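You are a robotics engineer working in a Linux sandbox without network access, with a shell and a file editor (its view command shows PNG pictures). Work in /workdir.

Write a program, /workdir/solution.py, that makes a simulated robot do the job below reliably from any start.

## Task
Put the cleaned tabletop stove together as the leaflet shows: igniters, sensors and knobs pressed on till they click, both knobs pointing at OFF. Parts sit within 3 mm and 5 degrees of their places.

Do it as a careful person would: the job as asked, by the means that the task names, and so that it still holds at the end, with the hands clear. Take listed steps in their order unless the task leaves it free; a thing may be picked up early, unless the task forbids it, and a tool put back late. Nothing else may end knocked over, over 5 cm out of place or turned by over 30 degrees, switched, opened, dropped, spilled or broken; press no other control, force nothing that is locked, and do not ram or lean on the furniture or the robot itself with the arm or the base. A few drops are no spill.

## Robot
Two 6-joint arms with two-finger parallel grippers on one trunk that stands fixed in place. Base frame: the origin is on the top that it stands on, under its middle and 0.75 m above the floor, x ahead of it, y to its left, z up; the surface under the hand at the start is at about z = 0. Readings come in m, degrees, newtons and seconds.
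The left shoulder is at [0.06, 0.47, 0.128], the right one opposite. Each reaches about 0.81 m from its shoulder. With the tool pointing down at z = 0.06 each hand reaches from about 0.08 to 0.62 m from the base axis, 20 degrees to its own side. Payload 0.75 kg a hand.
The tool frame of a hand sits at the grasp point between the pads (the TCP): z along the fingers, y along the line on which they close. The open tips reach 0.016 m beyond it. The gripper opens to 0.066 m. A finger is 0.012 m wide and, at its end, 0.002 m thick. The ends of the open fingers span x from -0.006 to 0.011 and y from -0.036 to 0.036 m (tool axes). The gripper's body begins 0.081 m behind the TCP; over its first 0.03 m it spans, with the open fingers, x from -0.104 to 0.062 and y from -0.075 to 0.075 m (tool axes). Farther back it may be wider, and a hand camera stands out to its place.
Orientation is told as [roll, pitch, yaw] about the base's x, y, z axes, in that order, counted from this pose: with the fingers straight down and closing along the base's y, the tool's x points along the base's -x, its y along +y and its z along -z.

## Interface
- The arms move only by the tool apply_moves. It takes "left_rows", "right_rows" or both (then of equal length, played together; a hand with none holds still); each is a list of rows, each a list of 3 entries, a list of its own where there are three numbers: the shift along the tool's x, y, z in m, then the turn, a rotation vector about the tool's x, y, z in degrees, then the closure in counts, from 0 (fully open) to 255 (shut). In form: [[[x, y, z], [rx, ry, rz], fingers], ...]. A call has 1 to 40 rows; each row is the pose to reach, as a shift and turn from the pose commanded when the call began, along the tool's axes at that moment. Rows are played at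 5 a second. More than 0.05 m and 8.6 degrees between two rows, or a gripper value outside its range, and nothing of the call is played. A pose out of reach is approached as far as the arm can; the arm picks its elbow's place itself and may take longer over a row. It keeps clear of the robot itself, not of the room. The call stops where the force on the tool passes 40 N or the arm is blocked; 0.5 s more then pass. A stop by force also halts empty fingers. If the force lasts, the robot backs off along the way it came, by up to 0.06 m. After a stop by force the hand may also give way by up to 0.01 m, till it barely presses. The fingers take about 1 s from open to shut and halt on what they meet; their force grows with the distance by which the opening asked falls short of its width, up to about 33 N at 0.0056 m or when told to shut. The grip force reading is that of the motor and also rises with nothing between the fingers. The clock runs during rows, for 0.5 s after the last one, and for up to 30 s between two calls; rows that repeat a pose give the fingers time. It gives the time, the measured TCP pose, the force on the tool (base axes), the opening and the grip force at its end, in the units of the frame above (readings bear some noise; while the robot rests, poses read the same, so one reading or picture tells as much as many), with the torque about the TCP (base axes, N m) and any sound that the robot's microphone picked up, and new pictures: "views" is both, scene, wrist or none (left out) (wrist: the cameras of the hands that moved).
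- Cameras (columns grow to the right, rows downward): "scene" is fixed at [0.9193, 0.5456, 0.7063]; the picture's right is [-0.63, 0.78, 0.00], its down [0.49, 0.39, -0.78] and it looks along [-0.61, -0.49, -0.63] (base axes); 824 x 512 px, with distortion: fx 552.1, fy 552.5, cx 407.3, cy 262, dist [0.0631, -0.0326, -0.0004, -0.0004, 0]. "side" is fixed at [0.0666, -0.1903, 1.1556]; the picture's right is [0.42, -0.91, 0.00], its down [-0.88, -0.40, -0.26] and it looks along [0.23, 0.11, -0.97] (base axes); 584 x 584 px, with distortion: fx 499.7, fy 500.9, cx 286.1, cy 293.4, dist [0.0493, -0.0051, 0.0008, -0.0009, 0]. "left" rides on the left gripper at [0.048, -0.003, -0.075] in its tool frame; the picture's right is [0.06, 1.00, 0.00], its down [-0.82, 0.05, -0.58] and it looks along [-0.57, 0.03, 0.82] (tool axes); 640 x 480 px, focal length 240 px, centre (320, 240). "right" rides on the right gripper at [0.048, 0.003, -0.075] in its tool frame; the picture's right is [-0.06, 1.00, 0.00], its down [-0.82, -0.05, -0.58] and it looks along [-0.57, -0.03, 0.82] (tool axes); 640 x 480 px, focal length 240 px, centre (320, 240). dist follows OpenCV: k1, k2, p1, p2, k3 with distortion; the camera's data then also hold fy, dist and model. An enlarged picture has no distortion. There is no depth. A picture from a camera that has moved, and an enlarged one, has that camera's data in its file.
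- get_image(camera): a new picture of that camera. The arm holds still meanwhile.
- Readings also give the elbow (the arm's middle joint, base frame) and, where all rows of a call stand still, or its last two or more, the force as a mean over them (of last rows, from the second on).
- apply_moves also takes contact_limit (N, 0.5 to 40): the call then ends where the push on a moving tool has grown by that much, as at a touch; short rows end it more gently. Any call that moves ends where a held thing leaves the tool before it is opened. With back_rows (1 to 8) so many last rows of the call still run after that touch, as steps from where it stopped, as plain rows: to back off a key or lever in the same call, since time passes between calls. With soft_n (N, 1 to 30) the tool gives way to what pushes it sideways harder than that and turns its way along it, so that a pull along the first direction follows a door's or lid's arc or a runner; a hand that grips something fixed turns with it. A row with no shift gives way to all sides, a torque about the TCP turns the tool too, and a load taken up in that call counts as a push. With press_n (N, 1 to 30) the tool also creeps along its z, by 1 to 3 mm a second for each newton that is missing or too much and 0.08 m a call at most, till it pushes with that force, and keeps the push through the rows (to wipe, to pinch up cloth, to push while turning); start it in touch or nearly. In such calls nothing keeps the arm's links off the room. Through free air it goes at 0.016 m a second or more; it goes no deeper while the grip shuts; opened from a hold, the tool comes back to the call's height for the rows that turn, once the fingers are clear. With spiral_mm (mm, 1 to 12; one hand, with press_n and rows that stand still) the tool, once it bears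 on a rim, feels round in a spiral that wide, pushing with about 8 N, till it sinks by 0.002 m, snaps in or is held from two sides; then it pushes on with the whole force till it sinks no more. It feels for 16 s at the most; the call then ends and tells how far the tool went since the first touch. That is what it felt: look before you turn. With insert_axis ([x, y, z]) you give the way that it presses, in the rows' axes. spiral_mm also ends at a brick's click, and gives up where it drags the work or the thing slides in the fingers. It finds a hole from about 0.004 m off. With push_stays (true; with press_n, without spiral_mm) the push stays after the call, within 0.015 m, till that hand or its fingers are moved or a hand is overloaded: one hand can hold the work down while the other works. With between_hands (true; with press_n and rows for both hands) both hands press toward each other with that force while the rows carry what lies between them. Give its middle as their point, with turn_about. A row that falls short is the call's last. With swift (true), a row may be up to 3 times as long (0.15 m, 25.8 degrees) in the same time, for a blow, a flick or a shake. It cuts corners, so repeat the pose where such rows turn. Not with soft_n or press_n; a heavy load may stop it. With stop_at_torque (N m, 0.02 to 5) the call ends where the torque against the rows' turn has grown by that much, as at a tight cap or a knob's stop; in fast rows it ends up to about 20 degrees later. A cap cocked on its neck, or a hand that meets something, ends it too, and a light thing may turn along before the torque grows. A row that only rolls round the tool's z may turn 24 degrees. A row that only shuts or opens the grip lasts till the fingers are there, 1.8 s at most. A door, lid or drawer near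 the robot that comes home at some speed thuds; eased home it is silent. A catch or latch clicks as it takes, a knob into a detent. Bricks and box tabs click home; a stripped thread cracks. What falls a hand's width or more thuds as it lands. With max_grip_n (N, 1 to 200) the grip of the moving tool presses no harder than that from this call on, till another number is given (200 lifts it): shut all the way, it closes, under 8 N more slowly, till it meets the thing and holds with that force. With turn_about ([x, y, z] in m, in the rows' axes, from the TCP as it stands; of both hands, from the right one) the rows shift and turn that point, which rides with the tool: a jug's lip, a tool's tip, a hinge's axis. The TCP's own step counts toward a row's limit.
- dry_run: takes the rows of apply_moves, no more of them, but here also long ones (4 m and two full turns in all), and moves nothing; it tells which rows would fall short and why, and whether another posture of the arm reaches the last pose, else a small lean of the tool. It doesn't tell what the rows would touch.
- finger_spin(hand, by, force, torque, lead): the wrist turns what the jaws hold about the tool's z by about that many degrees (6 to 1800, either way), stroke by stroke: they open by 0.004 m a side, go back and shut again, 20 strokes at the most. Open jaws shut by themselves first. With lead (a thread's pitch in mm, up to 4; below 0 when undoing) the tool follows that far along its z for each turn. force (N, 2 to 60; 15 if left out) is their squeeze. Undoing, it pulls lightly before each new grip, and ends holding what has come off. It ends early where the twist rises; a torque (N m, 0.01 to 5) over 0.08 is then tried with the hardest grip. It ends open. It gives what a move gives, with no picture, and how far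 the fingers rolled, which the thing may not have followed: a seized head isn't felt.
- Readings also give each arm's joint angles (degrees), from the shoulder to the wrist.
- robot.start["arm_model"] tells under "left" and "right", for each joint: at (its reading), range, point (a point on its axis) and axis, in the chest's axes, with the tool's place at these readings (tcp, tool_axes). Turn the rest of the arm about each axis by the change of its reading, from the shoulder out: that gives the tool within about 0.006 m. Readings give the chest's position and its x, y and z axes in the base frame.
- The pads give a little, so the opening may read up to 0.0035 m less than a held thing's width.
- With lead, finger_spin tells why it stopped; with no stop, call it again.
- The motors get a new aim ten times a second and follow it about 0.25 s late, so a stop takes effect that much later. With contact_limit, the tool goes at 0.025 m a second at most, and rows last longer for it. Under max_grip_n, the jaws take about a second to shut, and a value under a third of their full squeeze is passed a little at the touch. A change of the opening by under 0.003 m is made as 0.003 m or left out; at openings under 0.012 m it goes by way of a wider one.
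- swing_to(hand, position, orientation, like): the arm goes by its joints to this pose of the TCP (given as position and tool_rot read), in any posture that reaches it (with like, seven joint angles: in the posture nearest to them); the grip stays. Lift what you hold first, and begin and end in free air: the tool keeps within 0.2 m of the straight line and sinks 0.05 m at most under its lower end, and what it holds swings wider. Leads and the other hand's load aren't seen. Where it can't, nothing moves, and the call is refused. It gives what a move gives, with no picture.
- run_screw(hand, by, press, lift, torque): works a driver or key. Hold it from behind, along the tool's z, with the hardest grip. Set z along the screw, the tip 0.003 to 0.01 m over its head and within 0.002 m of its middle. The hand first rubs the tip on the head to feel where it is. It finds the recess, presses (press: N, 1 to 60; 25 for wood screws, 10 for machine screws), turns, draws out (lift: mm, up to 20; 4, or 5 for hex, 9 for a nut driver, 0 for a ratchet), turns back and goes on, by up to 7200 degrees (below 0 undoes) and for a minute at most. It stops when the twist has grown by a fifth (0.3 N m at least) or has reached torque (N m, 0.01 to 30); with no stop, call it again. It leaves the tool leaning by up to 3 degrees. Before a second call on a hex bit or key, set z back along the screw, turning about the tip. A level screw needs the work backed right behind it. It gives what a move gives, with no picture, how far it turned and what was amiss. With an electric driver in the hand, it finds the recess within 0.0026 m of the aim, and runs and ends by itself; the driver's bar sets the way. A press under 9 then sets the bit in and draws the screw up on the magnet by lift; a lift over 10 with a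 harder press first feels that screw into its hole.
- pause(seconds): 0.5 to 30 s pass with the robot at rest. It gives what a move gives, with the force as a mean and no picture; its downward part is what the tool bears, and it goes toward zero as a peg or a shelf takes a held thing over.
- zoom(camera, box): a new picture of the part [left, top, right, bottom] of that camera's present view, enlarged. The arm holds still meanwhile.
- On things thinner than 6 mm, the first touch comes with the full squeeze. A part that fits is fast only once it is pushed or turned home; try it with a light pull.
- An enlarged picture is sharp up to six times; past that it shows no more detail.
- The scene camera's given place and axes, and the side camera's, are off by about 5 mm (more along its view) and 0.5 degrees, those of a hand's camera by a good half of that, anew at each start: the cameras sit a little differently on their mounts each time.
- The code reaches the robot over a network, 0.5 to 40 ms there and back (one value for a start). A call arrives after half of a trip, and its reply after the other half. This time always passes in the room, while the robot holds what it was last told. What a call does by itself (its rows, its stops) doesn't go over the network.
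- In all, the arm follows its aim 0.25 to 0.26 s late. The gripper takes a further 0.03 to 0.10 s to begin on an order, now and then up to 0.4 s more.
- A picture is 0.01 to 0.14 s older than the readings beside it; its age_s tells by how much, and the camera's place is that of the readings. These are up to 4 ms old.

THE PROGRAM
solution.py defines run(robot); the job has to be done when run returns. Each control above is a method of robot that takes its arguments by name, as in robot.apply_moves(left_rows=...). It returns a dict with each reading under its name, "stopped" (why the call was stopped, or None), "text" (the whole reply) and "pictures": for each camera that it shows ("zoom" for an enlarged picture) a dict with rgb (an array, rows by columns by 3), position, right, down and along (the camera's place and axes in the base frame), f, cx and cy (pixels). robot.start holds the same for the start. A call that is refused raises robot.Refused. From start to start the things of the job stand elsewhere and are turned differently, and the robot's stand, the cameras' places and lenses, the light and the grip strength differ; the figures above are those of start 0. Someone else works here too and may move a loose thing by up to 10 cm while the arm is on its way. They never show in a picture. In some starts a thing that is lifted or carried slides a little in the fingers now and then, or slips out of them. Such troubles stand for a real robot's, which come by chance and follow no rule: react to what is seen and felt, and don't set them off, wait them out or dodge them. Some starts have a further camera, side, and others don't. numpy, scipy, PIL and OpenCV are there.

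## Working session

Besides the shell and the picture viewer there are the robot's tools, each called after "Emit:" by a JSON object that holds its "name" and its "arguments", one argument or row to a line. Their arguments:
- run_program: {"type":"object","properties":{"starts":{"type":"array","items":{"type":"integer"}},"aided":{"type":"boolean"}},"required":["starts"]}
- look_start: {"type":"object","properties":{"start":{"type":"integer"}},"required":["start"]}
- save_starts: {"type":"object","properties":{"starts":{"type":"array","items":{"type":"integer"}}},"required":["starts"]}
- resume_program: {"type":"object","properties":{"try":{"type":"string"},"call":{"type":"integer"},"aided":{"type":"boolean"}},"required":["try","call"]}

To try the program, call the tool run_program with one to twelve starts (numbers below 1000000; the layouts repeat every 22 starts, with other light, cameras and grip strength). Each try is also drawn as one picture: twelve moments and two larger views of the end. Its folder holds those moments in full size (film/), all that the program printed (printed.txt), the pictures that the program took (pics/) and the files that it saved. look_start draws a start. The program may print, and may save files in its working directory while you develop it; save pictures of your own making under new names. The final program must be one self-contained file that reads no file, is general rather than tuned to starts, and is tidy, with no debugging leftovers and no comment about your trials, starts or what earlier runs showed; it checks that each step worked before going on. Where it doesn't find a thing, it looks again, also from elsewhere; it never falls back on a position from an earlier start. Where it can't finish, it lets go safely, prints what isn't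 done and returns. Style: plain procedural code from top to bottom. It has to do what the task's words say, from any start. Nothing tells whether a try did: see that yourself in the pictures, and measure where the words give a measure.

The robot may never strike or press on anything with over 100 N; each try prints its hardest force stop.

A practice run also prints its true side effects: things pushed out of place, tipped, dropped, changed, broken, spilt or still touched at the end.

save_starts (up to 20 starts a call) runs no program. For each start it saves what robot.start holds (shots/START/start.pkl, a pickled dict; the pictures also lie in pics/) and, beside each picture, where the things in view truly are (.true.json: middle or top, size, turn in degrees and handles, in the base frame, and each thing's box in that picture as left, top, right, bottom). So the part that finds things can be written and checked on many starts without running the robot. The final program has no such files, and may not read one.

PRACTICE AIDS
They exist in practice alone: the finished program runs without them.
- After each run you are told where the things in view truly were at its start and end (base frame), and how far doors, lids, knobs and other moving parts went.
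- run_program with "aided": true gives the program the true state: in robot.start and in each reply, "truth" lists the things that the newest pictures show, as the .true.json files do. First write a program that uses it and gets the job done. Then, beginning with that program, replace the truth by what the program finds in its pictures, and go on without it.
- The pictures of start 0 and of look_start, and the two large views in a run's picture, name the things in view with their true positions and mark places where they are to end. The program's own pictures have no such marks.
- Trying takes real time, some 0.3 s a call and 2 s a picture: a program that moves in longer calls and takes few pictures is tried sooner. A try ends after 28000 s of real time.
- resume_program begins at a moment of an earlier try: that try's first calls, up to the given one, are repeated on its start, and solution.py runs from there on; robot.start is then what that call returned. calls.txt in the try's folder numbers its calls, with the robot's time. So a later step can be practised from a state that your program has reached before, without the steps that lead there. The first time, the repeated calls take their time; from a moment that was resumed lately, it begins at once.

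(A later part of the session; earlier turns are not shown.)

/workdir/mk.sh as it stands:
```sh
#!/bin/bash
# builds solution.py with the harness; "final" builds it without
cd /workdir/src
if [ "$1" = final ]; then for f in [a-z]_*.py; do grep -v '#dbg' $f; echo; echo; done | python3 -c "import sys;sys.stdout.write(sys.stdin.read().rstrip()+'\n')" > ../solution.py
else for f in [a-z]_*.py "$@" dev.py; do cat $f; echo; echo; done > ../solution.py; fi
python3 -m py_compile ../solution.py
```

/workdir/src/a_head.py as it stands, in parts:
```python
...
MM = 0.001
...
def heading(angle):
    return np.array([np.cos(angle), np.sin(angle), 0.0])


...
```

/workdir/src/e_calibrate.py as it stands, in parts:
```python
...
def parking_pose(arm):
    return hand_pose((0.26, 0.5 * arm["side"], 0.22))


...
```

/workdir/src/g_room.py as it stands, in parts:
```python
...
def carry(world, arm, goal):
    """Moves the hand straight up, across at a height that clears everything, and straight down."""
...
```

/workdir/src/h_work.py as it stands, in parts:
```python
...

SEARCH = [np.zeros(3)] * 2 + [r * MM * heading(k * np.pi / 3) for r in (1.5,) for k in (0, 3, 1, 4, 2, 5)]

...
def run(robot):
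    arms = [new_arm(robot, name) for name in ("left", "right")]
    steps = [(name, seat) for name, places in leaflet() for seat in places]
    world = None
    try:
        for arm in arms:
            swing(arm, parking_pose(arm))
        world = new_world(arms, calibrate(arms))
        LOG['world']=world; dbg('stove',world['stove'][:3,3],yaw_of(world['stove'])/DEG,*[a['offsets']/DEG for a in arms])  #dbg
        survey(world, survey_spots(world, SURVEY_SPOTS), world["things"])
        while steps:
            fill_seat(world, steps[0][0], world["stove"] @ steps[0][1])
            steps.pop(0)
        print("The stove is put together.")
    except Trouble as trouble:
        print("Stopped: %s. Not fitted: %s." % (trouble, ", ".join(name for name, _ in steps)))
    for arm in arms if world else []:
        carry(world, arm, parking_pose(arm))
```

View /workdir/tmp/a.png

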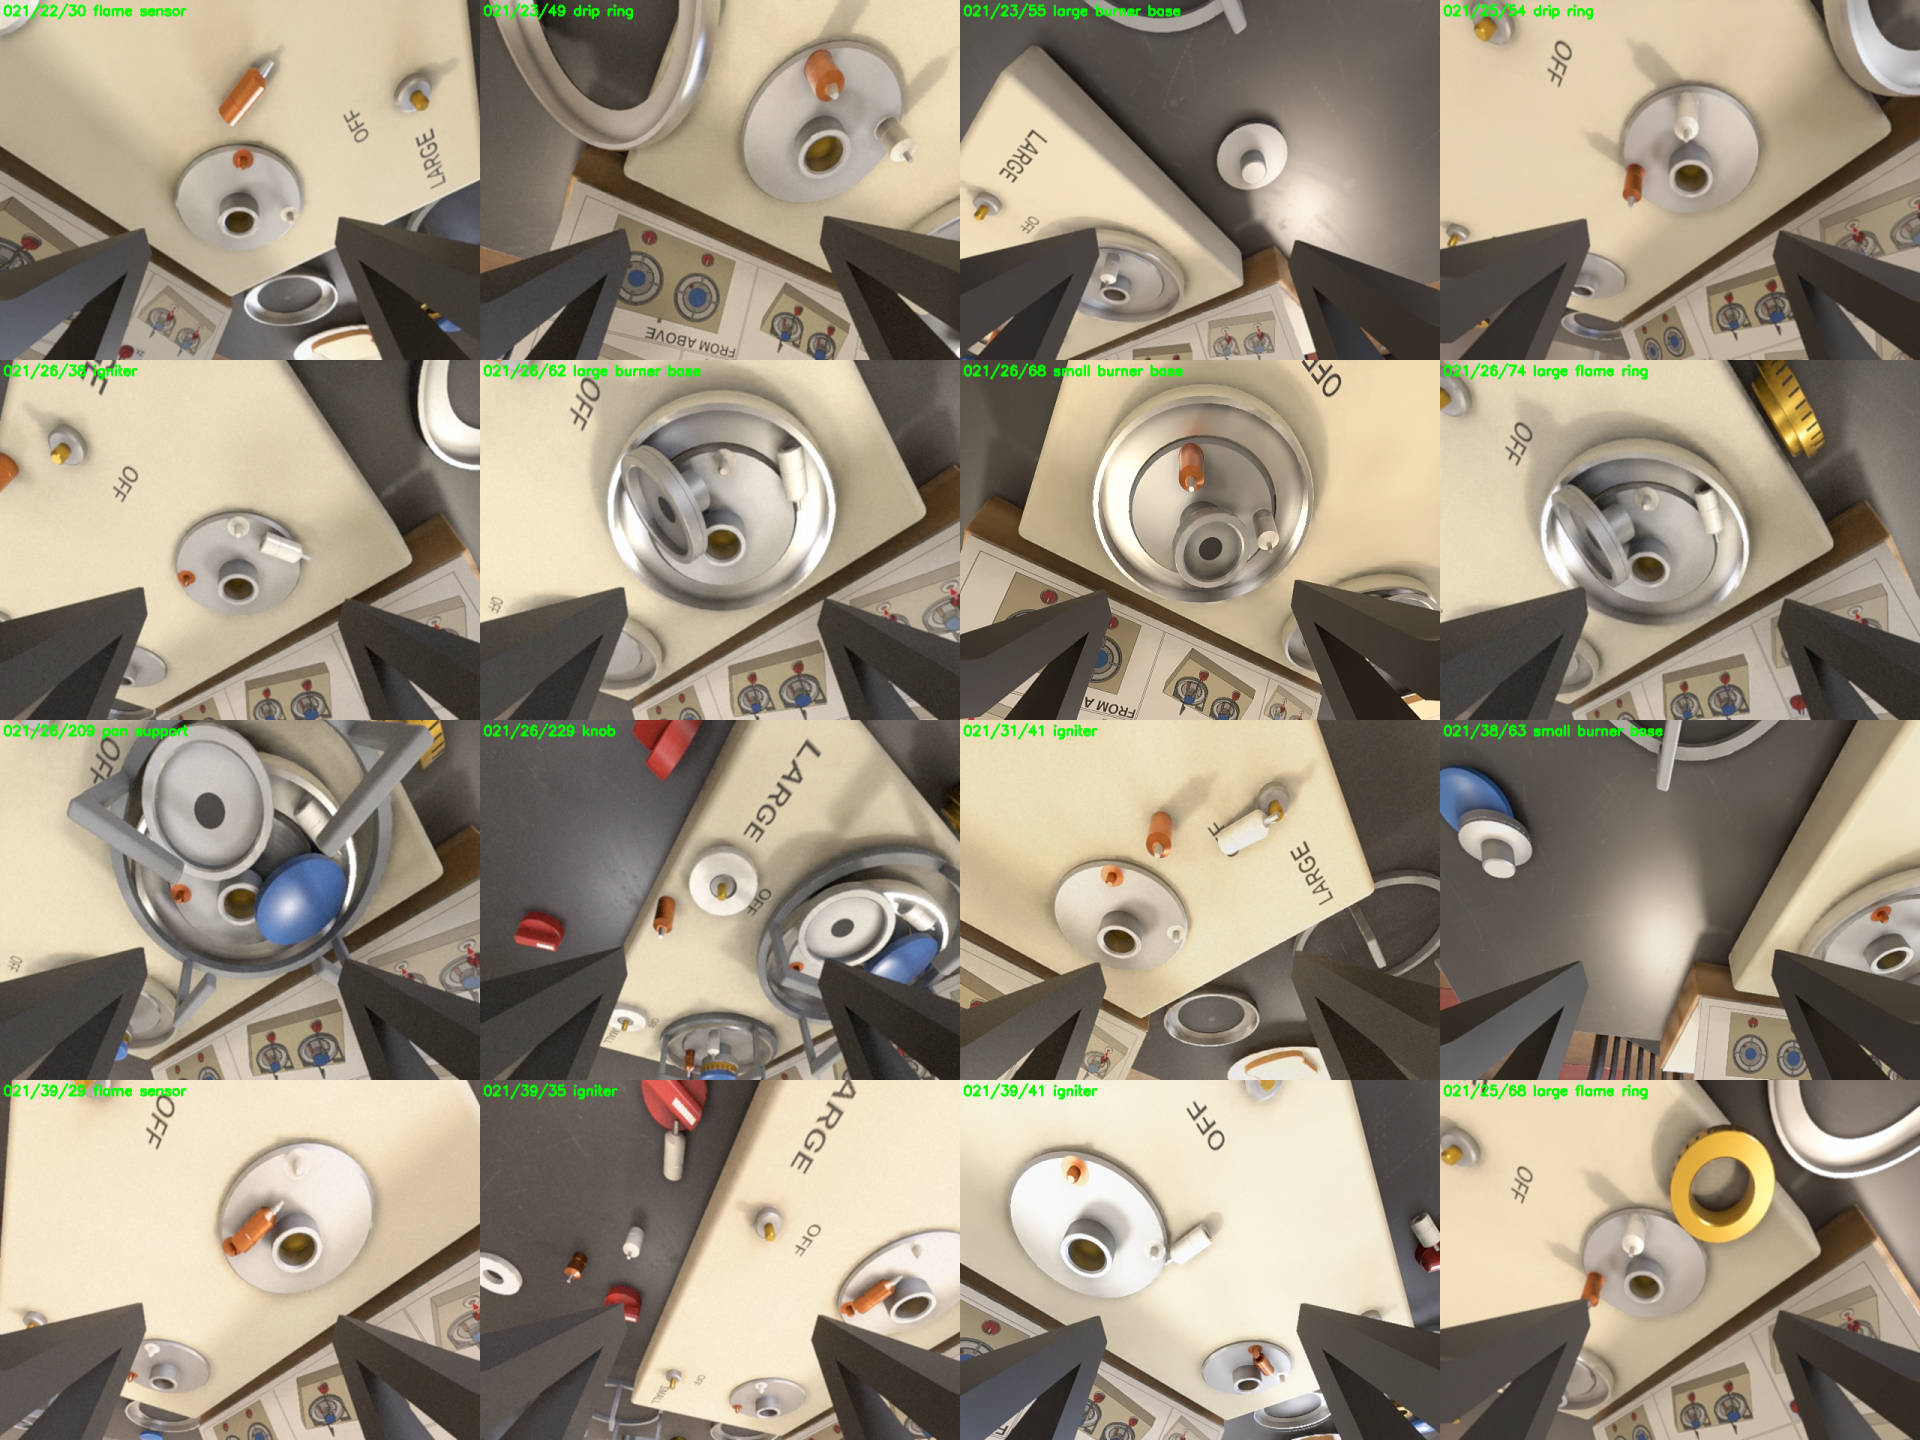

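```bash
cd /workdir && python3 - <<'E'
p='src/h_work.py'; s=open(p).read()
s=s.replace('''SEARCH = [np.zeros(3)] * 2 + [r * MM * heading(k * np.pi / 3) for r in (1.5,) for k in (0, 3, 1, 4, 2, 5)]''',
'''# Offsets from its place at which a part is tried in turn.
SEARCH = [np.zeros(3)] * 2 + [r * MM * heading(k * np.pi / 3) for r in (1.5, 3) for k in (0, 3, 1, 4, 2, 5)]''')
s=s.replace('''    for arm in arms if world else []:
        carry(world, arm, parking_pose(arm))
''','''    for arm in arms if world else []:
        try:
            carry(world, arm, parking_pose(arm))
        except Trouble as trouble:
            print("parking the %s arm: %s" % (arm["name"], trouble))
''')
open(p,'w').write(s)
E
./mk.sh
```

```text
(no output)
```

Emit:
{"name": "run_program", "arguments": {
  "starts": [46,53,60,61,44,45,47,49,51,55,57,50],
  "aided": true
}}

```text
start 46: the program ran to its end; ended at 1176 s after 772 calls; force stops 0; side effects: none; picture: runs/022_start46/film.png
truly, at the start (base frame, m): drip ring middle [0.531, 0.245, 0.008], turned -90.0 degrees; large burner base middle [0.218, 0.376, 0.014], turned -113.0 degrees; large flame ring middle [0.344, 0.271, 0.008], turned -109.0 degrees; large burner cap middle [0.347, 0.501, 0.007], turned -97.0 degrees; pan support middle [0.201, 0.236, 0.034], turned -89.0 degrees; knob bezel middle [0.142, 0.023, 0.004], turned -89.0 degrees; drip ring middle [0.508, -0.352, 0.008], turned -86.0 degrees; small burner base middle [0.241, -0.505, 0.014], turned -103.0 degrees; small flame ring middle [0.37, -0.488, 0.008], turned -118.0 degrees; small burner cap middle [0.48, -0.462, 0.007], turned -87.0 degrees; pan support middle [0.29, -0.36, 0.034], turned -93.0 degrees; knob bezel middle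 [0.167, -0.239, 0.004], turned -59.0 degrees; igniter middle [0.239, -0.027, 0.017], turned -164.0 degrees; flame sensor middle [0.195, 0.011, 0.017], turned -166.0 degrees; stove knob middle [0.213, 0.069, 0.013], turned -117.0 degrees; igniter middle [0.255, -0.121, 0.017], turned 171.0 degrees
truly, at the end (base frame, m): drip ring middle [0.429, 0.037, 0.066], turned -59.0 degrees; large burner base middle [0.428, 0.037, 0.077], turned -78.0 degrees; large flame ring middle [0.428, 0.037, 0.093], turned -139.0 degrees; large burner cap middle [0.428, 0.037, 0.102], turned -148.0 degrees; pan support middle [0.429, 0.037, 0.092], turned 0.0 degrees; knob bezel middle [0.31, 0.036, 0.062], turned -162.0 degrees; drip ring middle [0.429, -0.149, 0.066], turned -68.0 degrees; small burner base middle [0.428, -0.147, 0.077], turned -11.0 degrees; small flame ring middle [0.428, -0.148, 0.093], turned -101.0 degrees; small burner cap middle [0.427, -0.149, 0.102], turned -56.0 degrees; pan support middle [0.43, -0.149, 0.092], turned 0.0 degrees; knob bezel middle [0.309, -0.147, 0.062], turned -119.0 degrees; igniter middle [0.402, 0.065, 0.08], turned 176.0 degrees; flame sensor middle [0.402, 0.009, 0.08], turned 180.0 degrees; stove knob middle [0.31, 0.037, 0.079], turned -90.0 degrees; igniter middle [0.402, -0.119, 0.08], turned 109.0 degrees
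large burner cap: stopped in row 6 (left hand): the held thing left the tool; the commanded pose is now the measured one
knob: it does not sit right
knob: it does not sit right
knob: it does not sit right
knob: it does not sit right
knob: it does not sit right
knob: it does not sit right
Stopped: the knob could not be fitted. Not fitted: knob.

start 53: the program ran to its end; ended at 690 s after 404 calls; force stops 0; side effects: none; picture: runs/022_start53/film.png
truly, at the start (base frame, m): drip ring middle [0.501, 0.139, 0.008], turned -95.0 degrees; large burner base middle [0.118, 0.136, 0.014], turned -91.0 degrees; large flame ring middle [0.338, 0.264, 0.008], turned -82.0 degrees; large burner cap middle [0.342, 0.363, 0.007], turned -109.0 degrees; pan support middle [0.295, 0.133, 0.034], turned -90.0 degrees; knob bezel middle [0.173, -0.005, 0.004], turned -81.0 degrees; drip ring middle [0.455, -0.434, 0.008], turned -86.0 degrees; small burner base middle [0.178, -0.584, 0.014], turned -116.0 degrees; small flame ring middle [0.338, -0.589, 0.008], turned -87.0 degrees; small burner cap middle [0.559, -0.568, 0.007], turned -123.0 degrees; pan support middle [0.28, -0.456, 0.034], turned -88.0 degrees; knob bezel middle [0.223, -0.342, 0.004], turned -90.0 degrees; igniter middle [0.196, -0.176, 0.017], turned -179.0 degrees; flame sensor middle [0.191, -0.135, 0.017], turned -169.0 degrees; stove knob middle [0.185, -0.081, 0.013], turned -121.0 degrees; igniter middle [0.228, -0.167, 0.017], turned 172.0 degrees
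truly, at the end (base frame, m): drip ring middle [0.429, -0.063, 0.066], turned -97.0 degrees; large burner base middle [0.429, -0.063, 0.077], turned -18.0 degrees; large flame ring middle [0.429, -0.064, 0.093], turned -18.0 degrees; large burner cap middle [0.429, -0.064, 0.102], turned -79.0 degrees; pan support middle [0.349, 0.191, 0.034], turned -63.0 degrees; knob bezel middle [0.173, -0.005, 0.004], turned -81.0 degrees; drip ring middle [0.429, -0.246, 0.066], turned -71.0 degrees; small burner base middle [0.428, -0.247, 0.077], turned -58.0 degrees; small flame ring middle [0.428, -0.247, 0.093], turned -88.0 degrees; small burner cap middle [0.429, -0.248, 0.102], turned -93.0 degrees; pan support middle [0.28, -0.456, 0.034], turned -88.0 degrees; knob bezel middle [0.223, -0.342, 0.004], turned -90.0 degrees; igniter middle [0.402, -0.035, 0.08], turned -120.0 degrees; flame sensor middle [0.402, -0.091, 0.08], turned 147.0 degrees; stove knob middle [0.185, -0.081, 0.013], turned -121.0 degrees; igniter middle [0.402, -0.219, 0.08], turned -102.0 degrees
pan support: the grip missed it
pan support: something has been moved
pan support: stopped in row 40 (right hand): the arm was blocked; the commanded pose is now the measured one
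pan support: the arm fell short
pan support: the arm fell short
pan support: the arm fell short
Stopped: the pan support could not be fitted. Not fitted: pan support, pan support, bezel, bezel, knob, knob.
parking the right arm: the arm fell short

start 60: the program ran to its end; ended at 944 s after 572 calls; force stops 0; side effects: none; picture: runs/022_start60/film.png
truly, at the start (base frame, m): drip ring middle [0.417, 0.188, 0.008], turned -87.0 degrees; large burner base middle [0.186, 0.317, 0.014], turned -91.0 degrees; large flame ring middle [0.293, 0.315, 0.008], turned -102.0 degrees; large burner cap middle [0.235, 0.41, 0.007], turned -75.0 degrees; pan support middle [0.213, 0.193, 0.034], turned -90.0 degrees; knob bezel middle [0.083, 0.042, 0.004], turned -98.0 degrees; drip ring middle [0.415, -0.393, 0.008], turned -90.0 degrees; small burner base middle [0.216, -0.516, 0.014], turned -116.0 degrees; small flame ring middle [0.298, -0.52, 0.008], turned -120.0 degrees; small burner cap middle [0.377, -0.509, 0.007], turned -87.0 degrees; pan support middle [0.245, -0.393, 0.034], turned -90.0 degrees; knob bezel middle [0.125, -0.277, 0.004], turned -80.0 degrees; igniter middle [0.184, -0.007, 0.017], turned -149.0 degrees; flame sensor middle [0.178, -0.045, 0.017], turned -178.0 degrees; stove knob middle [0.125, -0.028, 0.013], turned -117.0 degrees; igniter middle [0.153, -0.095, 0.017], turned 152.0 degrees
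truly, at the end (base frame, m): drip ring middle [0.377, -0.013, 0.066], turned -76.0 degrees; large burner base middle [0.378, -0.013, 0.077], turned -137.0 degrees; large flame ring middle [0.378, -0.014, 0.093], turned -163.0 degrees; large burner cap middle [0.378, -0.013, 0.102], turned -30.0 degrees; pan support middle [0.377, -0.014, 0.092], turned -179.0 degrees; knob bezel middle [0.26, -0.012, 0.062], turned 7.0 degrees; drip ring middle [0.379, -0.196, 0.066], turned -48.0 degrees; small burner base middle [0.379, -0.197, 0.077], turned -130.0 degrees; small flame ring middle [0.379, -0.196, 0.093], turned -120.0 degrees; small burner cap middle [0.379, -0.197, 0.102], turned -12.0 degrees; pan support middle [0.378, -0.197, 0.092], turned -180.0 degrees; knob bezel middle [0.26, -0.198, 0.062], turned -155.0 degrees; igniter middle [0.352, 0.015, 0.08], turned -29.0 degrees; flame sensor middle [0.352, -0.041, 0.08], turned 136.0 degrees; stove knob middle [0.26, -0.013, 0.079], turned -90.0 degrees; igniter middle [0.352, -0.169, 0.08], turned 153.0 degrees
drip ring: something has been moved
small flame ring: something has been moved
The stove is put together.

start 61: the program ran to its end; ended at 1020 s after 608 calls; force stops 0; side effects: none; picture: runs/022_start61/film.png
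truly, at the start (base frame, m): drip ring middle [0.409, 0.251, 0.008], turned -88.0 degrees; large burner base middle [0.105, 0.248, 0.014], turned -125.0 degrees; large flame ring middle [0.277, 0.37, 0.008], turned -94.0 degrees; large burner cap middle [0.242, 0.475, 0.007], turned -94.0 degrees; pan support middle [0.245, 0.233, 0.034], turned -90.0 degrees; knob bezel middle [0.121, 0.145, 0.004], turned -94.0 degrees; drip ring middle [0.46, -0.345, 0.008], turned -90.0 degrees; small burner base middle [0.265, -0.505, 0.014], turned -101.0 degrees; small flame ring middle [0.368, -0.469, 0.008], turned -97.0 degrees; small burner cap middle [0.482, -0.462, 0.007], turned -105.0 degrees; pan support middle [0.225, -0.356, 0.034], turned -83.0 degrees; knob bezel middle [0.074, -0.142, 0.004], turned -119.0 degrees; igniter middle [0.189, -0.002, 0.017], turned -163.0 degrees; flame sensor middle [0.126, -0.004, 0.017], turned -147.0 degrees; stove knob middle [0.188, 0.055, 0.013], turned -115.0 degrees; igniter middle [0.187, -0.045, 0.017], turned 174.0 degrees
truly, at the end (base frame, m): drip ring middle [0.379, 0.037, 0.066], turned -57.0 degrees; large burner base middle [0.378, 0.036, 0.077], turned -35.0 degrees; large flame ring middle [0.378, 0.036, 0.093], turned 145.0 degrees; large burner cap middle [0.378, 0.036, 0.102], turned -140.0 degrees; pan support middle [0.38, 0.036, 0.092], turned -179.0 degrees; knob bezel middle [0.26, 0.036, 0.062], turned -5.0 degrees; drip ring middle [0.379, -0.147, 0.066], turned -33.0 degrees; small burner base middle [0.378, -0.147, 0.077], turned -147.0 degrees; small flame ring middle [0.379, -0.147, 0.093], turned 8.0 degrees; small burner cap middle [0.379, -0.148, 0.102], turned -75.0 degrees; pan support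 middle [0.38, -0.147, 0.092], turned -90.0 degrees; knob bezel middle [0.261, -0.147, 0.062], turned -1.0 degrees; igniter middle [0.352, 0.065, 0.08], turned 150.0 degrees; flame sensor middle [0.352, 0.009, 0.08], turned -73.0 degrees; stove knob middle [0.26, 0.037, 0.079], turned -90.0 degrees; igniter middle [0.352, -0.119, 0.08], turned -73.0 degrees
small burner base: something has been moved
The stove is put together.

start 44: the program ran to its end; ended at 912 s after 557 calls; force stops 0; side effects: none; picture: runs/022_start44/film.png
truly, at the start (base frame, m): drip ring middle [0.502, 0.245, 0.008], turned -85.0 degrees; large burner base middle [0.244, 0.388, 0.014], turned -118.0 degrees; large flame ring middle [0.341, 0.398, 0.008], turned -87.0 degrees; large burner cap middle [0.323, 0.48, 0.007], turned -78.0 degrees; pan support middle [0.268, 0.241, 0.034], turned -89.0 degrees; knob bezel middle [0.122, 0.071, 0.004], turned -58.0 degrees; drip ring middle [0.527, -0.347, 0.008], turned -93.0 degrees; small burner base middle [0.277, -0.49, 0.014], turned -106.0 degrees; small flame ring middle [0.357, -0.485, 0.008], turned -74.0 degrees; small burner cap middle [0.443, -0.473, 0.007], turned -85.0 degrees; pan support middle [0.205, -0.351, 0.034], turned -95.0 degrees; knob bezel middle [0.325, -0.337, 0.004], turned -101.0 degrees; igniter middle [0.183, -0.075, 0.017], turned -176.0 degrees; flame sensor middle [0.186, 0.012, 0.017], turned -143.0 degrees; stove knob middle [0.213, 0.071, 0.013], turned -121.0 degrees; igniter middle [0.246, -0.048, 0.017], turned -175.0 degrees
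truly, at the end (base frame, m): drip ring middle [0.429, 0.036, 0.066], turned -86.0 degrees; large burner base middle [0.428, 0.037, 0.077], turned -174.0 degrees; large flame ring middle [0.429, 0.037, 0.093], turned -166.0 degrees; large burner cap middle [0.429, 0.038, 0.102], turned -137.0 degrees; pan support middle [0.429, 0.035, 0.092], turned 90.0 degrees; knob bezel middle [0.31, 0.036, 0.062], turned -163.0 degrees; drip ring middle [0.427, -0.147, 0.066], turned -73.0 degrees; small burner base middle [0.428, -0.147, 0.077], turned -2.0 degrees; small flame ring middle [0.428, -0.147, 0.093], turned -75.0 degrees; small burner cap middle [0.428, -0.147, 0.102], turned -31.0 degrees; pan support middle [0.427, -0.147, 0.092], turned 0.0 degrees; knob bezel middle [0.309, -0.147, 0.062], turned -93.0 degrees; igniter middle [0.402, -0.119, 0.08], turned 64.0 degrees; flame sensor middle [0.402, 0.009, 0.08], turned -177.0 degrees; stove knob middle [0.31, 0.037, 0.079], turned -91.0 degrees; igniter middle [0.402, 0.065, 0.08], turned 137.0 degrees
The stove is put together.

start 45: the program ran to its end; ended at 982 s after 621 calls; force stops 0; side effects: none; picture: runs/022_start45/film.png
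truly, at the start (base frame, m): drip ring middle [0.515, 0.246, 0.008], turned -101.0 degrees; large burner base middle [0.241, 0.37, 0.014], turned -92.0 degrees; large flame ring middle [0.337, 0.4, 0.008], turned -72.0 degrees; large burner cap middle [0.209, 0.449, 0.007], turned -77.0 degrees; pan support middle [0.27, 0.238, 0.034], turned -94.0 degrees; knob bezel middle [0.226, 0.131, 0.004], turned -89.0 degrees; drip ring middle [0.558, -0.351, 0.008], turned -93.0 degrees; small burner base middle [0.331, -0.475, 0.014], turned -60.0 degrees; small flame ring middle [0.412, -0.354, 0.008], turned -108.0 degrees; small burner cap middle [0.458, -0.509, 0.007], turned -92.0 degrees; pan support middle [0.295, -0.343, 0.034], turned -90.0 degrees; knob bezel middle [0.227, -0.186, 0.004], turned -70.0 degrees; igniter middle [0.231, -0.113, 0.017], turned -144.0 degrees; flame sensor middle [0.218, 0.013, 0.017], turned -150.0 degrees; stove knob middle [0.186, 0.072, 0.013], turned -102.0 degrees; igniter middle [0.234, -0.045, 0.017], turned 144.0 degrees
truly, at the end (base frame, m): drip ring middle [0.426, 0.036, 0.066], turned -113.0 degrees; large burner base middle [0.428, 0.036, 0.077], turned -152.0 degrees; large flame ring middle [0.427, 0.036, 0.093], turned -149.0 degrees; large burner cap middle [0.427, 0.037, 0.102], turned 118.0 degrees; pan support middle [0.426, 0.035, 0.092], turned -180.0 degrees; knob bezel middle [0.31, 0.037, 0.062], turned -75.0 degrees; drip ring middle [0.428, -0.147, 0.066], turned -76.0 degrees; small burner base middle [0.428, -0.147, 0.077], turned 31.0 degrees; small flame ring middle [0.429, -0.148, 0.093], turned -123.0 degrees; small burner cap middle [0.429, -0.148, 0.102], turned -47.0 degrees; pan support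 middle [0.428, -0.146, 0.092], turned -90.0 degrees; knob bezel middle [0.31, -0.147, 0.062], turned -70.0 degrees; igniter middle [0.402, -0.119, 0.08], turned -113.0 degrees; flame sensor middle [0.402, 0.009, 0.08], turned -165.0 degrees; stove knob middle [0.31, 0.037, 0.079], turned -90.0 degrees; igniter middle [0.402, 0.065, 0.08], turned 176.0 degrees
The stove is put together.

start 47: the program ran to its end; ended at 908 s after 555 calls; force stops 0; side effects: none; picture: runs/022_start47/film.png
truly, at the start (base frame, m): drip ring middle [0.461, 0.146, 0.008], turned -84.0 degrees; large burner base middle [0.142, 0.203, 0.014], turned -73.0 degrees; large flame ring middle [0.332, 0.263, 0.008], turned -89.0 degrees; large burner cap middle [0.277, 0.36, 0.007], turned -121.0 degrees; pan support middle [0.295, 0.133, 0.034], turned -90.0 degrees; knob bezel middle [0.202, 0.025, 0.004], turned -76.0 degrees; drip ring middle [0.535, -0.472, 0.008], turned -85.0 degrees; small burner base middle [0.195, -0.58, 0.014], turned -121.0 degrees; small flame ring middle [0.347, -0.602, 0.008], turned -96.0 degrees; small burner cap middle [0.425, -0.578, 0.007], turned -93.0 degrees; pan support middle [0.27, -0.458, 0.034], turned -88.0 degrees; knob bezel middle [0.126, -0.208, 0.004], turned -69.0 degrees; igniter middle [0.247, -0.123, 0.017], turned 154.0 degrees; flame sensor middle [0.188, -0.084, 0.017], turned 179.0 degrees; stove knob middle [0.238, -0.046, 0.013], turned -125.0 degrees; igniter middle [0.249, -0.188, 0.017], turned 169.0 degrees
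truly, at the end (base frame, m): drip ring middle [0.427, -0.063, 0.066], turned -87.0 degrees; large burner base middle [0.428, -0.063, 0.077], turned 2.0 degrees; large flame ring middle [0.428, -0.063, 0.093], turned -45.0 degrees; large burner cap middle [0.427, -0.063, 0.102], turned 133.0 degrees; pan support middle [0.426, -0.063, 0.092], turned -180.0 degrees; knob bezel middle [0.31, -0.064, 0.062], turned -150.0 degrees; drip ring middle [0.428, -0.247, 0.066], turned -71.0 degrees; small burner base middle [0.428, -0.247, 0.077], turned 11.0 degrees; small flame ring middle [0.428, -0.247, 0.093], turned -67.0 degrees; small burner cap middle [0.428, -0.246, 0.102], turned -50.0 degrees; pan support middle [0.427, -0.249, 0.092], turned -90.0 degrees; knob bezel middle [0.31, -0.247, 0.062], turned -145.0 degrees; igniter middle [0.402, -0.035, 0.08], turned -86.0 degrees; flame sensor middle [0.402, -0.091, 0.08], turned 132.0 degrees; stove knob middle [0.31, -0.063, 0.079], turned -91.0 degrees; igniter middle [0.402, -0.219, 0.08], turned 138.0 degrees
The stove is put together.

start 49: the program ran to its end; ended at 967 s after 582 calls; force stops 0; side effects: none; picture: runs/022_start49/film.png
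truly, at the start (base frame, m): drip ring middle [0.532, 0.252, 0.008], turned -87.0 degrees; large burner base middle [0.165, 0.312, 0.014], turned -112.0 degrees; large flame ring middle [0.343, 0.353, 0.008], turned -97.0 degrees; large burner cap middle [0.213, 0.476, 0.007], turned -108.0 degrees; pan support middle [0.296, 0.234, 0.034], turned -90.0 degrees; knob bezel middle [0.17, 0.133, 0.004], turned -97.0 degrees; drip ring middle [0.497, -0.346, 0.008], turned -89.0 degrees; small burner base middle [0.22, -0.498, 0.014], turned -90.0 degrees; small flame ring middle [0.427, -0.479, 0.008], turned -89.0 degrees; small burner cap middle [0.509, -0.463, 0.007], turned -66.0 degrees; pan support middle [0.266, -0.361, 0.034], turned -91.0 degrees; knob bezel middle [0.111, -0.122, 0.004], turned -58.0 degrees; igniter middle [0.251, -0.146, 0.017], turned 145.0 degrees; flame sensor middle [0.188, -0.023, 0.017], turned 180.0 degrees; stove knob middle [0.179, 0.058, 0.013], turned -143.0 degrees; igniter middle [0.24, -0.186, 0.017], turned -165.0 degrees
truly, at the end (base frame, m): drip ring middle [0.428, 0.036, 0.066], turned -73.0 degrees; large burner base middle [0.428, 0.036, 0.077], turned -157.0 degrees; large flame ring middle [0.429, 0.036, 0.093], turned 164.0 degrees; large burner cap middle [0.429, 0.035, 0.102], turned 73.0 degrees; pan support middle [0.427, 0.035, 0.092], turned 91.0 degrees; knob bezel middle [0.31, 0.037, 0.062], turned -22.0 degrees; drip ring middle [0.427, -0.147, 0.066], turned -71.0 degrees; small burner base middle [0.428, -0.147, 0.077], turned -89.0 degrees; small flame ring middle [0.428, -0.147, 0.093], turned -103.0 degrees; small burner cap middle [0.429, -0.147, 0.102], turned -6.0 degrees; pan support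 middle [0.426, -0.147, 0.092], turned -91.0 degrees; knob bezel middle [0.31, -0.147, 0.062], turned -132.0 degrees; igniter middle [0.402, 0.065, 0.08], turned -147.0 degrees; flame sensor middle [0.402, 0.009, 0.08], turned 165.0 degrees; stove knob middle [0.31, 0.037, 0.079], turned -90.0 degrees; igniter middle [0.402, -0.119, 0.08], turned -46.0 degrees
The stove is put together.

start 51: the program ran to its end; ended at 1063 s after 662 calls; force stops 0; side effects: none; picture: runs/022_start51/film.png
truly, at the start (base frame, m): drip ring middle [0.505, 0.203, 0.008], turned -81.0 degrees; large burner base middle [0.142, 0.191, 0.014], turned -56.0 degrees; large flame ring middle [0.325, 0.318, 0.008], turned -96.0 degrees; large burner cap middle [0.302, 0.424, 0.007], turned -101.0 degrees; pan support middle [0.306, 0.195, 0.034], turned -89.0 degrees; knob bezel middle [0.143, 0.046, 0.004], turned -79.0 degrees; drip ring middle [0.491, -0.403, 0.008], turned -82.0 degrees; small burner base middle [0.19, -0.554, 0.014], turned -73.0 degrees; small flame ring middle [0.335, -0.551, 0.008], turned -88.0 degrees; small burner cap middle [0.506, -0.547, 0.007], turned -105.0 degrees; pan support middle [0.261, -0.409, 0.034], turned -92.0 degrees; knob bezel middle [0.225, -0.288, 0.004], turned -75.0 degrees; igniter middle [0.192, -0.03, 0.017], turned -172.0 degrees; flame sensor middle [0.17, -0.098, 0.017], turned -154.0 degrees; stove knob middle [0.221, 0.017, 0.013], turned -118.0 degrees; igniter middle [0.227, -0.082, 0.017], turned 153.0 degrees
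truly, at the end (base frame, m): drip ring middle [0.428, -0.013, 0.066], turned -81.0 degrees; large burner base middle [0.428, -0.014, 0.077], turned -57.0 degrees; large flame ring middle [0.428, -0.013, 0.093], turned -80.0 degrees; large burner cap middle [0.428, -0.013, 0.102], turned -146.0 degrees; pan support middle [0.429, -0.013, 0.092], turned 0.0 degrees; knob bezel middle [0.31, -0.014, 0.062], turned -20.0 degrees; drip ring middle [0.429, -0.197, 0.066], turned -52.0 degrees; small burner base middle [0.428, -0.197, 0.077], turned 46.0 degrees; small flame ring middle [0.428, -0.196, 0.093], turned -74.0 degrees; small burner cap middle [0.429, -0.196, 0.102], turned -46.0 degrees; pan support middle [0.428, -0.196, 0.092], turned -90.0 degrees; knob bezel middle [0.31, -0.198, 0.062], turned -90.0 degrees; igniter middle [0.402, 0.015, 0.08], turned -139.0 degrees; flame sensor middle [0.402, -0.041, 0.08], turned -170.0 degrees; stove knob middle [0.31, -0.013, 0.079], turned -90.0 degrees; igniter middle [0.402, -0.169, 0.08], turned 17.0 degrees
knob: it does not sit right
The stove is put together.

start 55: the program ran to its end; ended at 946 s after 571 calls; force stops 0; side effects: none; picture: runs/022_start55/film.png
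truly, at the start (base frame, m): drip ring middle [0.455, 0.241, 0.008], turned -85.0 degrees; large burner base middle [0.257, 0.412, 0.014], turned -99.0 degrees; large flame ring middle [0.354, 0.375, 0.008], turned -88.0 degrees; large burner cap middle [0.344, 0.46, 0.007], turned -110.0 degrees; pan support middle [0.273, 0.243, 0.034], turned -86.0 degrees; knob bezel middle [0.203, 0.106, 0.004], turned -59.0 degrees; drip ring middle [0.462, -0.325, 0.008], turned -91.0 degrees; small burner base middle [0.13, -0.338, 0.014], turned -100.0 degrees; small flame ring middle [0.331, -0.474, 0.008], turned -66.0 degrees; small burner cap middle [0.46, -0.476, 0.007], turned -94.0 degrees; pan support middle [0.301, -0.351, 0.034], turned -91.0 degrees; knob bezel middle [0.229, -0.19, 0.004], turned -81.0 degrees; igniter middle [0.25, -0.048, 0.017], turned 165.0 degrees; flame sensor middle [0.171, -0.036, 0.017], turned 154.0 degrees; stove knob middle [0.212, 0.022, 0.013], turned -129.0 degrees; igniter middle [0.218, -0.039, 0.017], turned 171.0 degrees
truly, at the end (base frame, m): drip ring middle [0.429, 0.036, 0.066], turned -97.0 degrees; large burner base middle [0.428, 0.037, 0.077], turned -173.0 degrees; large flame ring middle [0.429, 0.037, 0.093], turned -162.0 degrees; large burner cap middle [0.428, 0.037, 0.102], turned -170.0 degrees; pan support middle [0.43, 0.036, 0.092], turned 90.0 degrees; knob bezel middle [0.31, 0.037, 0.062], turned 108.0 degrees; drip ring middle [0.428, -0.148, 0.066], turned -73.0 degrees; small burner base middle [0.428, -0.147, 0.077], turned -158.0 degrees; small flame ring middle [0.428, -0.148, 0.093], turned -51.0 degrees; small burner cap middle [0.427, -0.148, 0.102], turned -49.0 degrees; pan support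 middle [0.428, -0.147, 0.092], turned -90.0 degrees; knob bezel middle [0.309, -0.147, 0.062], turned 119.0 degrees; igniter middle [0.402, -0.119, 0.08], turned -75.0 degrees; flame sensor middle [0.402, 0.009, 0.08], turned 138.0 degrees; stove knob middle [0.31, 0.037, 0.079], turned -90.0 degrees; igniter middle [0.402, 0.065, 0.08], turned 130.0 degrees
bezel: stopped in row 10 (left hand): the held thing left the tool; the commanded pose is now the measured one
The stove is put together.

start 57: the program ran to its end; ended at 956 s after 589 calls; force stops 0; side effects: none; picture: runs/022_start57/film.png
truly, at the start (base frame, m): drip ring middle [0.502, 0.139, 0.008], turned -95.0 degrees; large burner base middle [0.217, 0.276, 0.014], turned -86.0 degrees; large flame ring middle [0.336, 0.26, 0.008], turned -93.0 degrees; large burner cap middle [0.282, 0.395, 0.007], turned -62.0 degrees; pan support middle [0.281, 0.137, 0.034], turned -87.0 degrees; knob bezel middle [0.178, 0.022, 0.004], turned -66.0 degrees; drip ring middle [0.48, -0.458, 0.008], turned -97.0 degrees; small burner base middle [0.181, -0.598, 0.014], turned -69.0 degrees; small flame ring middle [0.431, -0.581, 0.008], turned -120.0 degrees; small burner cap middle [0.51, -0.592, 0.007], turned -59.0 degrees; pan support middle [0.27, -0.454, 0.034], turned -96.0 degrees; knob bezel middle [0.121, -0.211, 0.004], turned -114.0 degrees; igniter middle [0.236, -0.209, 0.017], turned 166.0 degrees; flame sensor middle [0.195, -0.164, 0.017], turned 171.0 degrees; stove knob middle [0.189, -0.068, 0.013], turned -94.0 degrees; igniter middle [0.204, -0.213, 0.017], turned -179.0 degrees
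truly, at the end (base frame, m): drip ring middle [0.427, -0.063, 0.066], turned -93.0 degrees; large burner base middle [0.428, -0.063, 0.077], turned -132.0 degrees; large flame ring middle [0.428, -0.062, 0.093], turned -34.0 degrees; large burner cap middle [0.429, -0.063, 0.102], turned -160.0 degrees; pan support middle [0.427, -0.063, 0.092], turned -180.0 degrees; knob bezel middle [0.309, -0.063, 0.062], turned -156.0 degrees; drip ring middle [0.428, -0.246, 0.066], turned -34.0 degrees; small burner base middle [0.428, -0.247, 0.077], turned -39.0 degrees; small flame ring middle [0.428, -0.247, 0.093], turned -89.0 degrees; small burner cap middle [0.428, -0.246, 0.102], turned 1.0 degrees; pan support middle [0.427, -0.247, 0.092], turned -90.0 degrees; knob bezel middle [0.309, -0.247, 0.062], turned 171.0 degrees; igniter middle [0.402, -0.219, 0.08], turned 105.0 degrees; flame sensor middle [0.402, -0.275, 0.08], turned 134.0 degrees; stove knob middle [0.31, -0.063, 0.079], turned -90.0 degrees; igniter middle [0.402, -0.035, 0.08], turned -75.0 degrees
large flame ring: something has been moved
large burner cap: stopped in row 5 (left hand): the held thing left the tool; the commanded pose is now the measured one
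The stove is put together.

start 50: the program ran to its end; ended at 2167 s after 1148 calls; force stops 0; side effects: none; picture: runs/022_start50/film.png
truly, at the start (base frame, m): drip ring middle [0.465, 0.15, 0.008], turned -78.0 degrees; large burner base middle [0.159, 0.274, 0.014], turned -80.0 degrees; large flame ring middle [0.336, 0.265, 0.008], turned -90.0 degrees; large burner cap middle [0.325, 0.345, 0.007], turned -113.0 degrees; pan support middle [0.278, 0.138, 0.034], turned -94.0 degrees; knob bezel middle [0.182, 0.016, 0.004], turned -97.0 degrees; drip ring middle [0.433, -0.428, 0.008], turned -92.0 degrees; small burner base middle [0.175, -0.597, 0.014], turned -106.0 degrees; small flame ring middle [0.372, -0.604, 0.008], turned -96.0 degrees; small burner cap middle [0.454, -0.55, 0.007], turned -93.0 degrees; pan support middle [0.271, -0.455, 0.034], turned -88.0 degrees; knob bezel middle [0.184, -0.333, 0.004], turned -81.0 degrees; igniter middle [0.251, -0.12, 0.017], turned 177.0 degrees; flame sensor middle [0.189, -0.16, 0.017], turned -172.0 degrees; stove knob middle [0.22, -0.056, 0.013], turned -95.0 degrees; igniter middle [0.235, -0.176, 0.017], turned -179.0 degrees
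truly, at the end (base frame, m): drip ring middle [0.424, -0.065, 0.066], turned -77.0 degrees; large burner base middle [0.424, -0.064, 0.077], turned -20.0 degrees; large flame ring middle [0.424, -0.063, 0.093], turned -43.0 degrees; large burner cap middle [0.423, -0.063, 0.102], turned 128.0 degrees; pan support middle [0.423, -0.065, 0.092], turned -179.0 degrees; knob bezel middle [0.306, -0.066, 0.062], turned -171.0 degrees; drip ring middle [0.427, -0.249, 0.066], turned -65.0 degrees; small burner base middle [0.427, -0.248, 0.077], turned -45.0 degrees; small flame ring middle [0.427, -0.248, 0.093], turned -65.0 degrees; small burner cap middle [0.426, -0.248, 0.102], turned -48.0 degrees; pan support middle [0.428, -0.248, 0.092], turned -89.0 degrees; knob bezel middle [0.31, -0.25, 0.062], turned -124.0 degrees; igniter middle [0.398, -0.037, 0.08], turned -64.0 degrees; flame sensor middle [0.401, -0.277, 0.08], turned -175.0 degrees; stove knob middle [0.333, -0.056, 0.076], turned -88.0 degrees; igniter middle [0.401, -0.221, 0.08], turned 47.0 degrees
knob: it does not sit right
knob: it would not go in
putting back the knob: it would not go in
knob: something has been moved
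knob: it was not found
knob: it was not found
knob: it was not found
Stopped: the knob could not be fitted. Not fitted: knob, knob.
```

```bash
cd /workdir && python3 tmp/st.py 022; for s in 46 51; do echo; grep -v -E 'sink|press |lowered' runs/022_start$s/dbg.txt | awk '/== knob/{p=1} p' | head -24; done
```

```text
flame sensor  n24 retries 4 | hand share 0.75 min 0.45 | rest z 2.3±0.8 [0.4 4.2] | check 0.79 min 0.68 off 0.6 max 1.7 | press 18 max 22, again 0
igniter       n24 retries 5 | hand share 0.68 min 0.45 | rest z 3.0±0.8 [1.1 4.4] | check 0.82 min 0.67 off 0.6 max 1.7 | press 17 max 21, again 0
drip ring     n24 retries 0 | hand share 0.70 min 0.45 | rest z -0.4±1.1 [-2.6 1.2] | check 0.85 min 0.75 off 0.6 max 1.1 
burner base   n24 retries 2 | hand share 0.83 min 0.74 | rest z 0.5±0.6 [-0.4 1.6] | check 0.86 min 0.78 off 0.5 max 1.1 
flame ring    n24 retries 2 | hand share 0.86 min 0.76 | rest z 0.1±0.5 [-0.8 1.2] | check 0.89 min 0.79 off 0.9 max 1.5 
burner cap    n24 retries 0 | hand share 0.93 min 0.88 | rest z 0.0±0.5 [-1.0 1.4] | check 0.96 min 0.88 off 1.1 max 2.1 
pan support   n22 retries 0 | hand share 0.75 min 0.62 | rest z -1.2±1.9 [-6.0 1.8] | check 0.75 min 0.64 off 1.0 max 2.3 
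bezel         n22 retries 2 | hand share 0.89 min 0.65 | rest z -0.5±0.5 [-1.1 1.0] | check 0.97 min 0.90 off 0.6 max 1.7 
knob          n27 retries 1 | hand share 0.84 min 0.70 | rest z 1.3±0.5 [-0.3 2.7] | check 0.90 min 0.84 off 0.6 max 2.3 | press 18 max 25, again 0
022/45 52 flame sensor r -16 rests [9.2, 2.0] hand [(25, 0.8, -0.5, 0.5, 0.5)]  1
022/45 264 small burner base r 0 rests [15.9, -0.1] hand [(54, 0.88, 0.2, 0.5, -0.1)]  
022/45 462 bezel l 0 rests [5.1, 6.2, 6.5, 7.0, -0.3] hand [(83, 0.89, 0.0, 0.1, -0.3)]  
022/46 139 igniter r 8 rests [9.2, 9.2, 9.0, 9.7, 1.1] hand [(38, 0.5, -2.7, 1.9, 0.7)]  1
022/46 344 small flame ring r 0 rests [3.5, 0.9] hand [(66, 0.82, 0.1, 0.5, -0.9)]  
022/46 379 large burner cap l -16 rests [] hand []   large burner cap stopped in row 6 (left hand): the h
022/46 590 knob r 0 rests [1.6] hand [(102, 0.72, 0.1, 0.1, -0.8)] [(103, 0.92, np.float64(0.2)), (104, 0.91, np.float64(0.2))] 1 knob it does not sit right
022/46 623 knob r 0 rests [1.3] hand [(107, 0.72, 0.1, -0.5, 0.3)] [(108, 0.92, np.float64(0.1)), (109, 0.93, np.float64(0.1))] 1 knob it does not sit right
022/46 652 knob r 0 rests [0.8] hand [(112, 0.71, -0.0, -0.0, 0.1)] [(113, 0.89, np.float64(0.2)), (114, 0.9, np.float64(0.1))] 1 knob it does not sit right
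022/46 680 knob r 0 rests [-0.3] hand [(117, 0.7, -0.4, -0.2, 0.7)] [(118, 0.91, np.float64(0.2)), (119, 0.92, np.float64(0.2))] 1 knob it does not sit right
022/46 710 knob r 0 rests [1.3] hand [(122, 0.7, -0.1, -0.7, 0.4)] [(123, 0.9, np.float64(0.2)), (124, 0.94, np.float64(0.2))] 1 knob it does not sit right
022/46 741 knob r 0 rests [1.0] hand [(127, 0.72, 0.1, -0.3, -0.2)] [(128, 0.9, np.float64(0.2)), (129, 0.89, np.float64(0.1))] 1 knob it does not sit right
022/47 110 igniter r -8 rests [10.6, 2.4] hand [(34, 0.58, -0.8, 2.9, -0.7)]  1
022/49 147 igniter r 0 rests [9.7, 1.5] hand [(40, 0.74, -0.2, 1.6, 0.0)]  1
022/50 136 igniter r 0 rests [8.9, 9.5, 10.4, 2.9] hand [(38, 0.7, -2.5, 2.0, 0.0)]  1
022/50 519 knob r 0 rests [1.1] hand [(93, 0.72, 0.1, 0.6, 0.2)] [(94, 0.9, np.float64(0.3)), (95, 0.93, np.float64(0.5))] 1 knob it does not sit right
022/50 549 knob r 0 rests [11.3, 11.2, 11.3, 11.3, 11.3, 11.2, 10.8, 10.9, 10.9, 10.3, 10.7, 10.0, 10.7, 10.7, 11.3] hand [(98, 0.69, 0.6, -0.7, -0.1)]   knob it would not go in
022/50 713 knob r 0 rests [] hand []   knob something has been moved knob it was not found knob it was not found knob it was not found
022/51 54 flame sensor r -8 rests [8.1, 1.6] hand [(26, 0.89, 1.0, 0.6, 0.1)]  1
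022/51 509 knob r 0 rests [2.4] hand [(91, 0.7, -0.8, 0.1, 0.1)] [(92, 0.9, np.float64(1.4)), (93, 0.88, np.float64(1.6))] 1 knob it does not sit right
022/51 540 knob r -8 rests [12.0, 12.1, 10.8, 12.0, 11.9, 11.8, 11.9, 1.3] hand [(96, 0.9, 1.8, -0.1, 0.5)]  1
022/53 54 flame sensor r 0 rests [8.7, 3.2] hand [(26, 0.77, 0.9, 0.0, -0.5)]  1
022/53 381 pan support r -23 rests [] hand []   pan support the grip missed it
022/53 396 pan support r -23 rests [] hand []   pan support something has been moved pan support stopped in row 40 (right hand): the arm pan support the arm fell short pan support the arm fell short pan support the arm fell short
022/55 439 bezel l 0 rests [] hand []   bezel stopped in row 10 (left hand): the held thing
022/57 107 igniter r -8 rests [12.1, 2.7] hand [(34, 0.67, 0.2, 0.9, -1.2)]  1
022/57 224 large burner base l -30 rests [14.4, 0.8] hand [(51, 0.81, -0.0, -0.0, -0.6)]  
022/57 355 large burner cap l -30 rests [] hand []   large burner cap stopped in row 5 (left hand): the h
022/60 515 knob r 23 rests [2.7] hand [(97, 0.91, -1.2, -0.1, -0.3)] [(98, 0.94, np.float64(2.4)), (99, 0.94, np.float64(2.3))] 1
022/61 54 flame sensor l 16 rests [8.7, 2.2] hand [(26, 0.75, -1.7, 1.2, -7.1)]  1
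022/61 328 small flame ring r 0 rests [3.9, 0.8] hand [(67, 0.76, -0.0, -0.2, -0.4)]  
022/61 475 bezel l -8 rests [4.6, -0.9] hand [(88, 0.88, 0.2, 1.5, -0.9)]  
[(-36, 11), (-30, 4), (-23, 10), (-16, 27), (-8, 36), (0, 107), (8, 12), (16, 6), (23, 2)]

560 == knob left 0.0 pitch 0 [0.226 0.069 0.   ]
571 gap 0.0089 0.0086 33.2
573 in hand 98 0.88 1 [-0.7  0.9  0.6] [-0.04   0.364 -0.155] 0.0089
583 rests [ 0.7 -0.6  1.4] 9.0 0.4
586    reply: None snap []
586 pressed 20.0 snap
590 check 99 0.89 [ 0.3 -0.8 -0.5] [ 0.015  0.01  -0.187]
590 == knob right 0.0 pitch 0 [ 0.193 -0.056 -0.   ]
601 gap 0.0089 0.0086 32.9
603 in hand 102 0.72 1 [ 0.1 -2.2  0.1] [ 1.6 -0.8 -4.6] 0.0089
614 rests [ 0.2 -0.3  1.6] 7.6 0.3
617    reply: None snap []
617 pressed 21.3 snap
621 check 103 0.92 [ 0.139  0.173 -0.455] [ 0.1 -0.  -4.7]
623 check 104 0.91 [-0.141  0.094 -0.54 ] [ 0.  -0.  -4.6]
623 TROUBLE knob it does not sit right
623 == knob right 0.0 pitch 0 [ 0.323 -0.147  0.066]
631 gap 0.0089 0.0086 32.9
632    reply: None pop []
633 in hand 107 0.72 1 [ 0.1 -2.5 -0.5] [ 0.7  0.3 -5.2] 0.0089
644 rests [-0.1 -0.2  1.3] 9.8 0.5
646    reply: None snap []
646 pressed 21.1 popsnap
650 check 108 0.92 [-0.068  0.076 -0.466] [ 0.1  0.1 -5.3]

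509 == knob right 0.1 pitch 0 [0.23  0.011 0.   ]
519 gap 0.0089 0.0086 33.1
521 in hand 91 0.7 1 [-0.8  1.3  0.1] [-0.9  0.1  4.9] 0.0089
532 rests [1.9 1.3 2.4] 12.8 1.6
534    reply: None snap []
534 pressed 18.8 snap
538 check 92 0.9 [1.4 0.3 0.4] [0.1 0.2 4.4]
540 check 93 0.88 [ 1.6  0.4 -0. ] [0.1 0.1 4.4]
540 TROUBLE knob it does not sit right
540 == knob right 0.8 pitch -8 [ 0.32  -0.018  0.066]
548 gap 0.0089 0.0086 33.0
549    reply: None pop []
550 in hand 96 0.9 1 [ 1.8  1.1 -0.1] [-0.14   0.527  0.186] 0.0089
556 rests [ 0.1  1.6 12. ] 10.4 -1.1
558 in hand 97 0.93 1 [0. 0. 0.] [-0.446  0.011  0.108] 0.0089
566 rests [-0.1  0.6 12.1] 7.8 0.6
568 in hand 98 0.93 1 [-0.058  0.009  0.267] [-0.141  0.068  0.057] 0.0089
574 rests [-0.  -0.8 10.8] 0.4 0.8
576 in hand 99 0.94 1 [0. 0. 0.] [-0.097  0.003  0.038] 0.0089
585 rests [ 0.  -0.2 12. ] 8.4 1.5
587 in hand 100 0.94 1 [-0.021  0.005  0.061] [-0. -0.  0.] 0.0089
593 rests [-0.2 -0.7 11.9] 11.9 0.6
595 in hand 101 0.94 1 [ 0.  0. -0.] [-0.  0.  0.] 0.0089
603 rests [-0.   0.4 11.8] 9.6 -0.4
```

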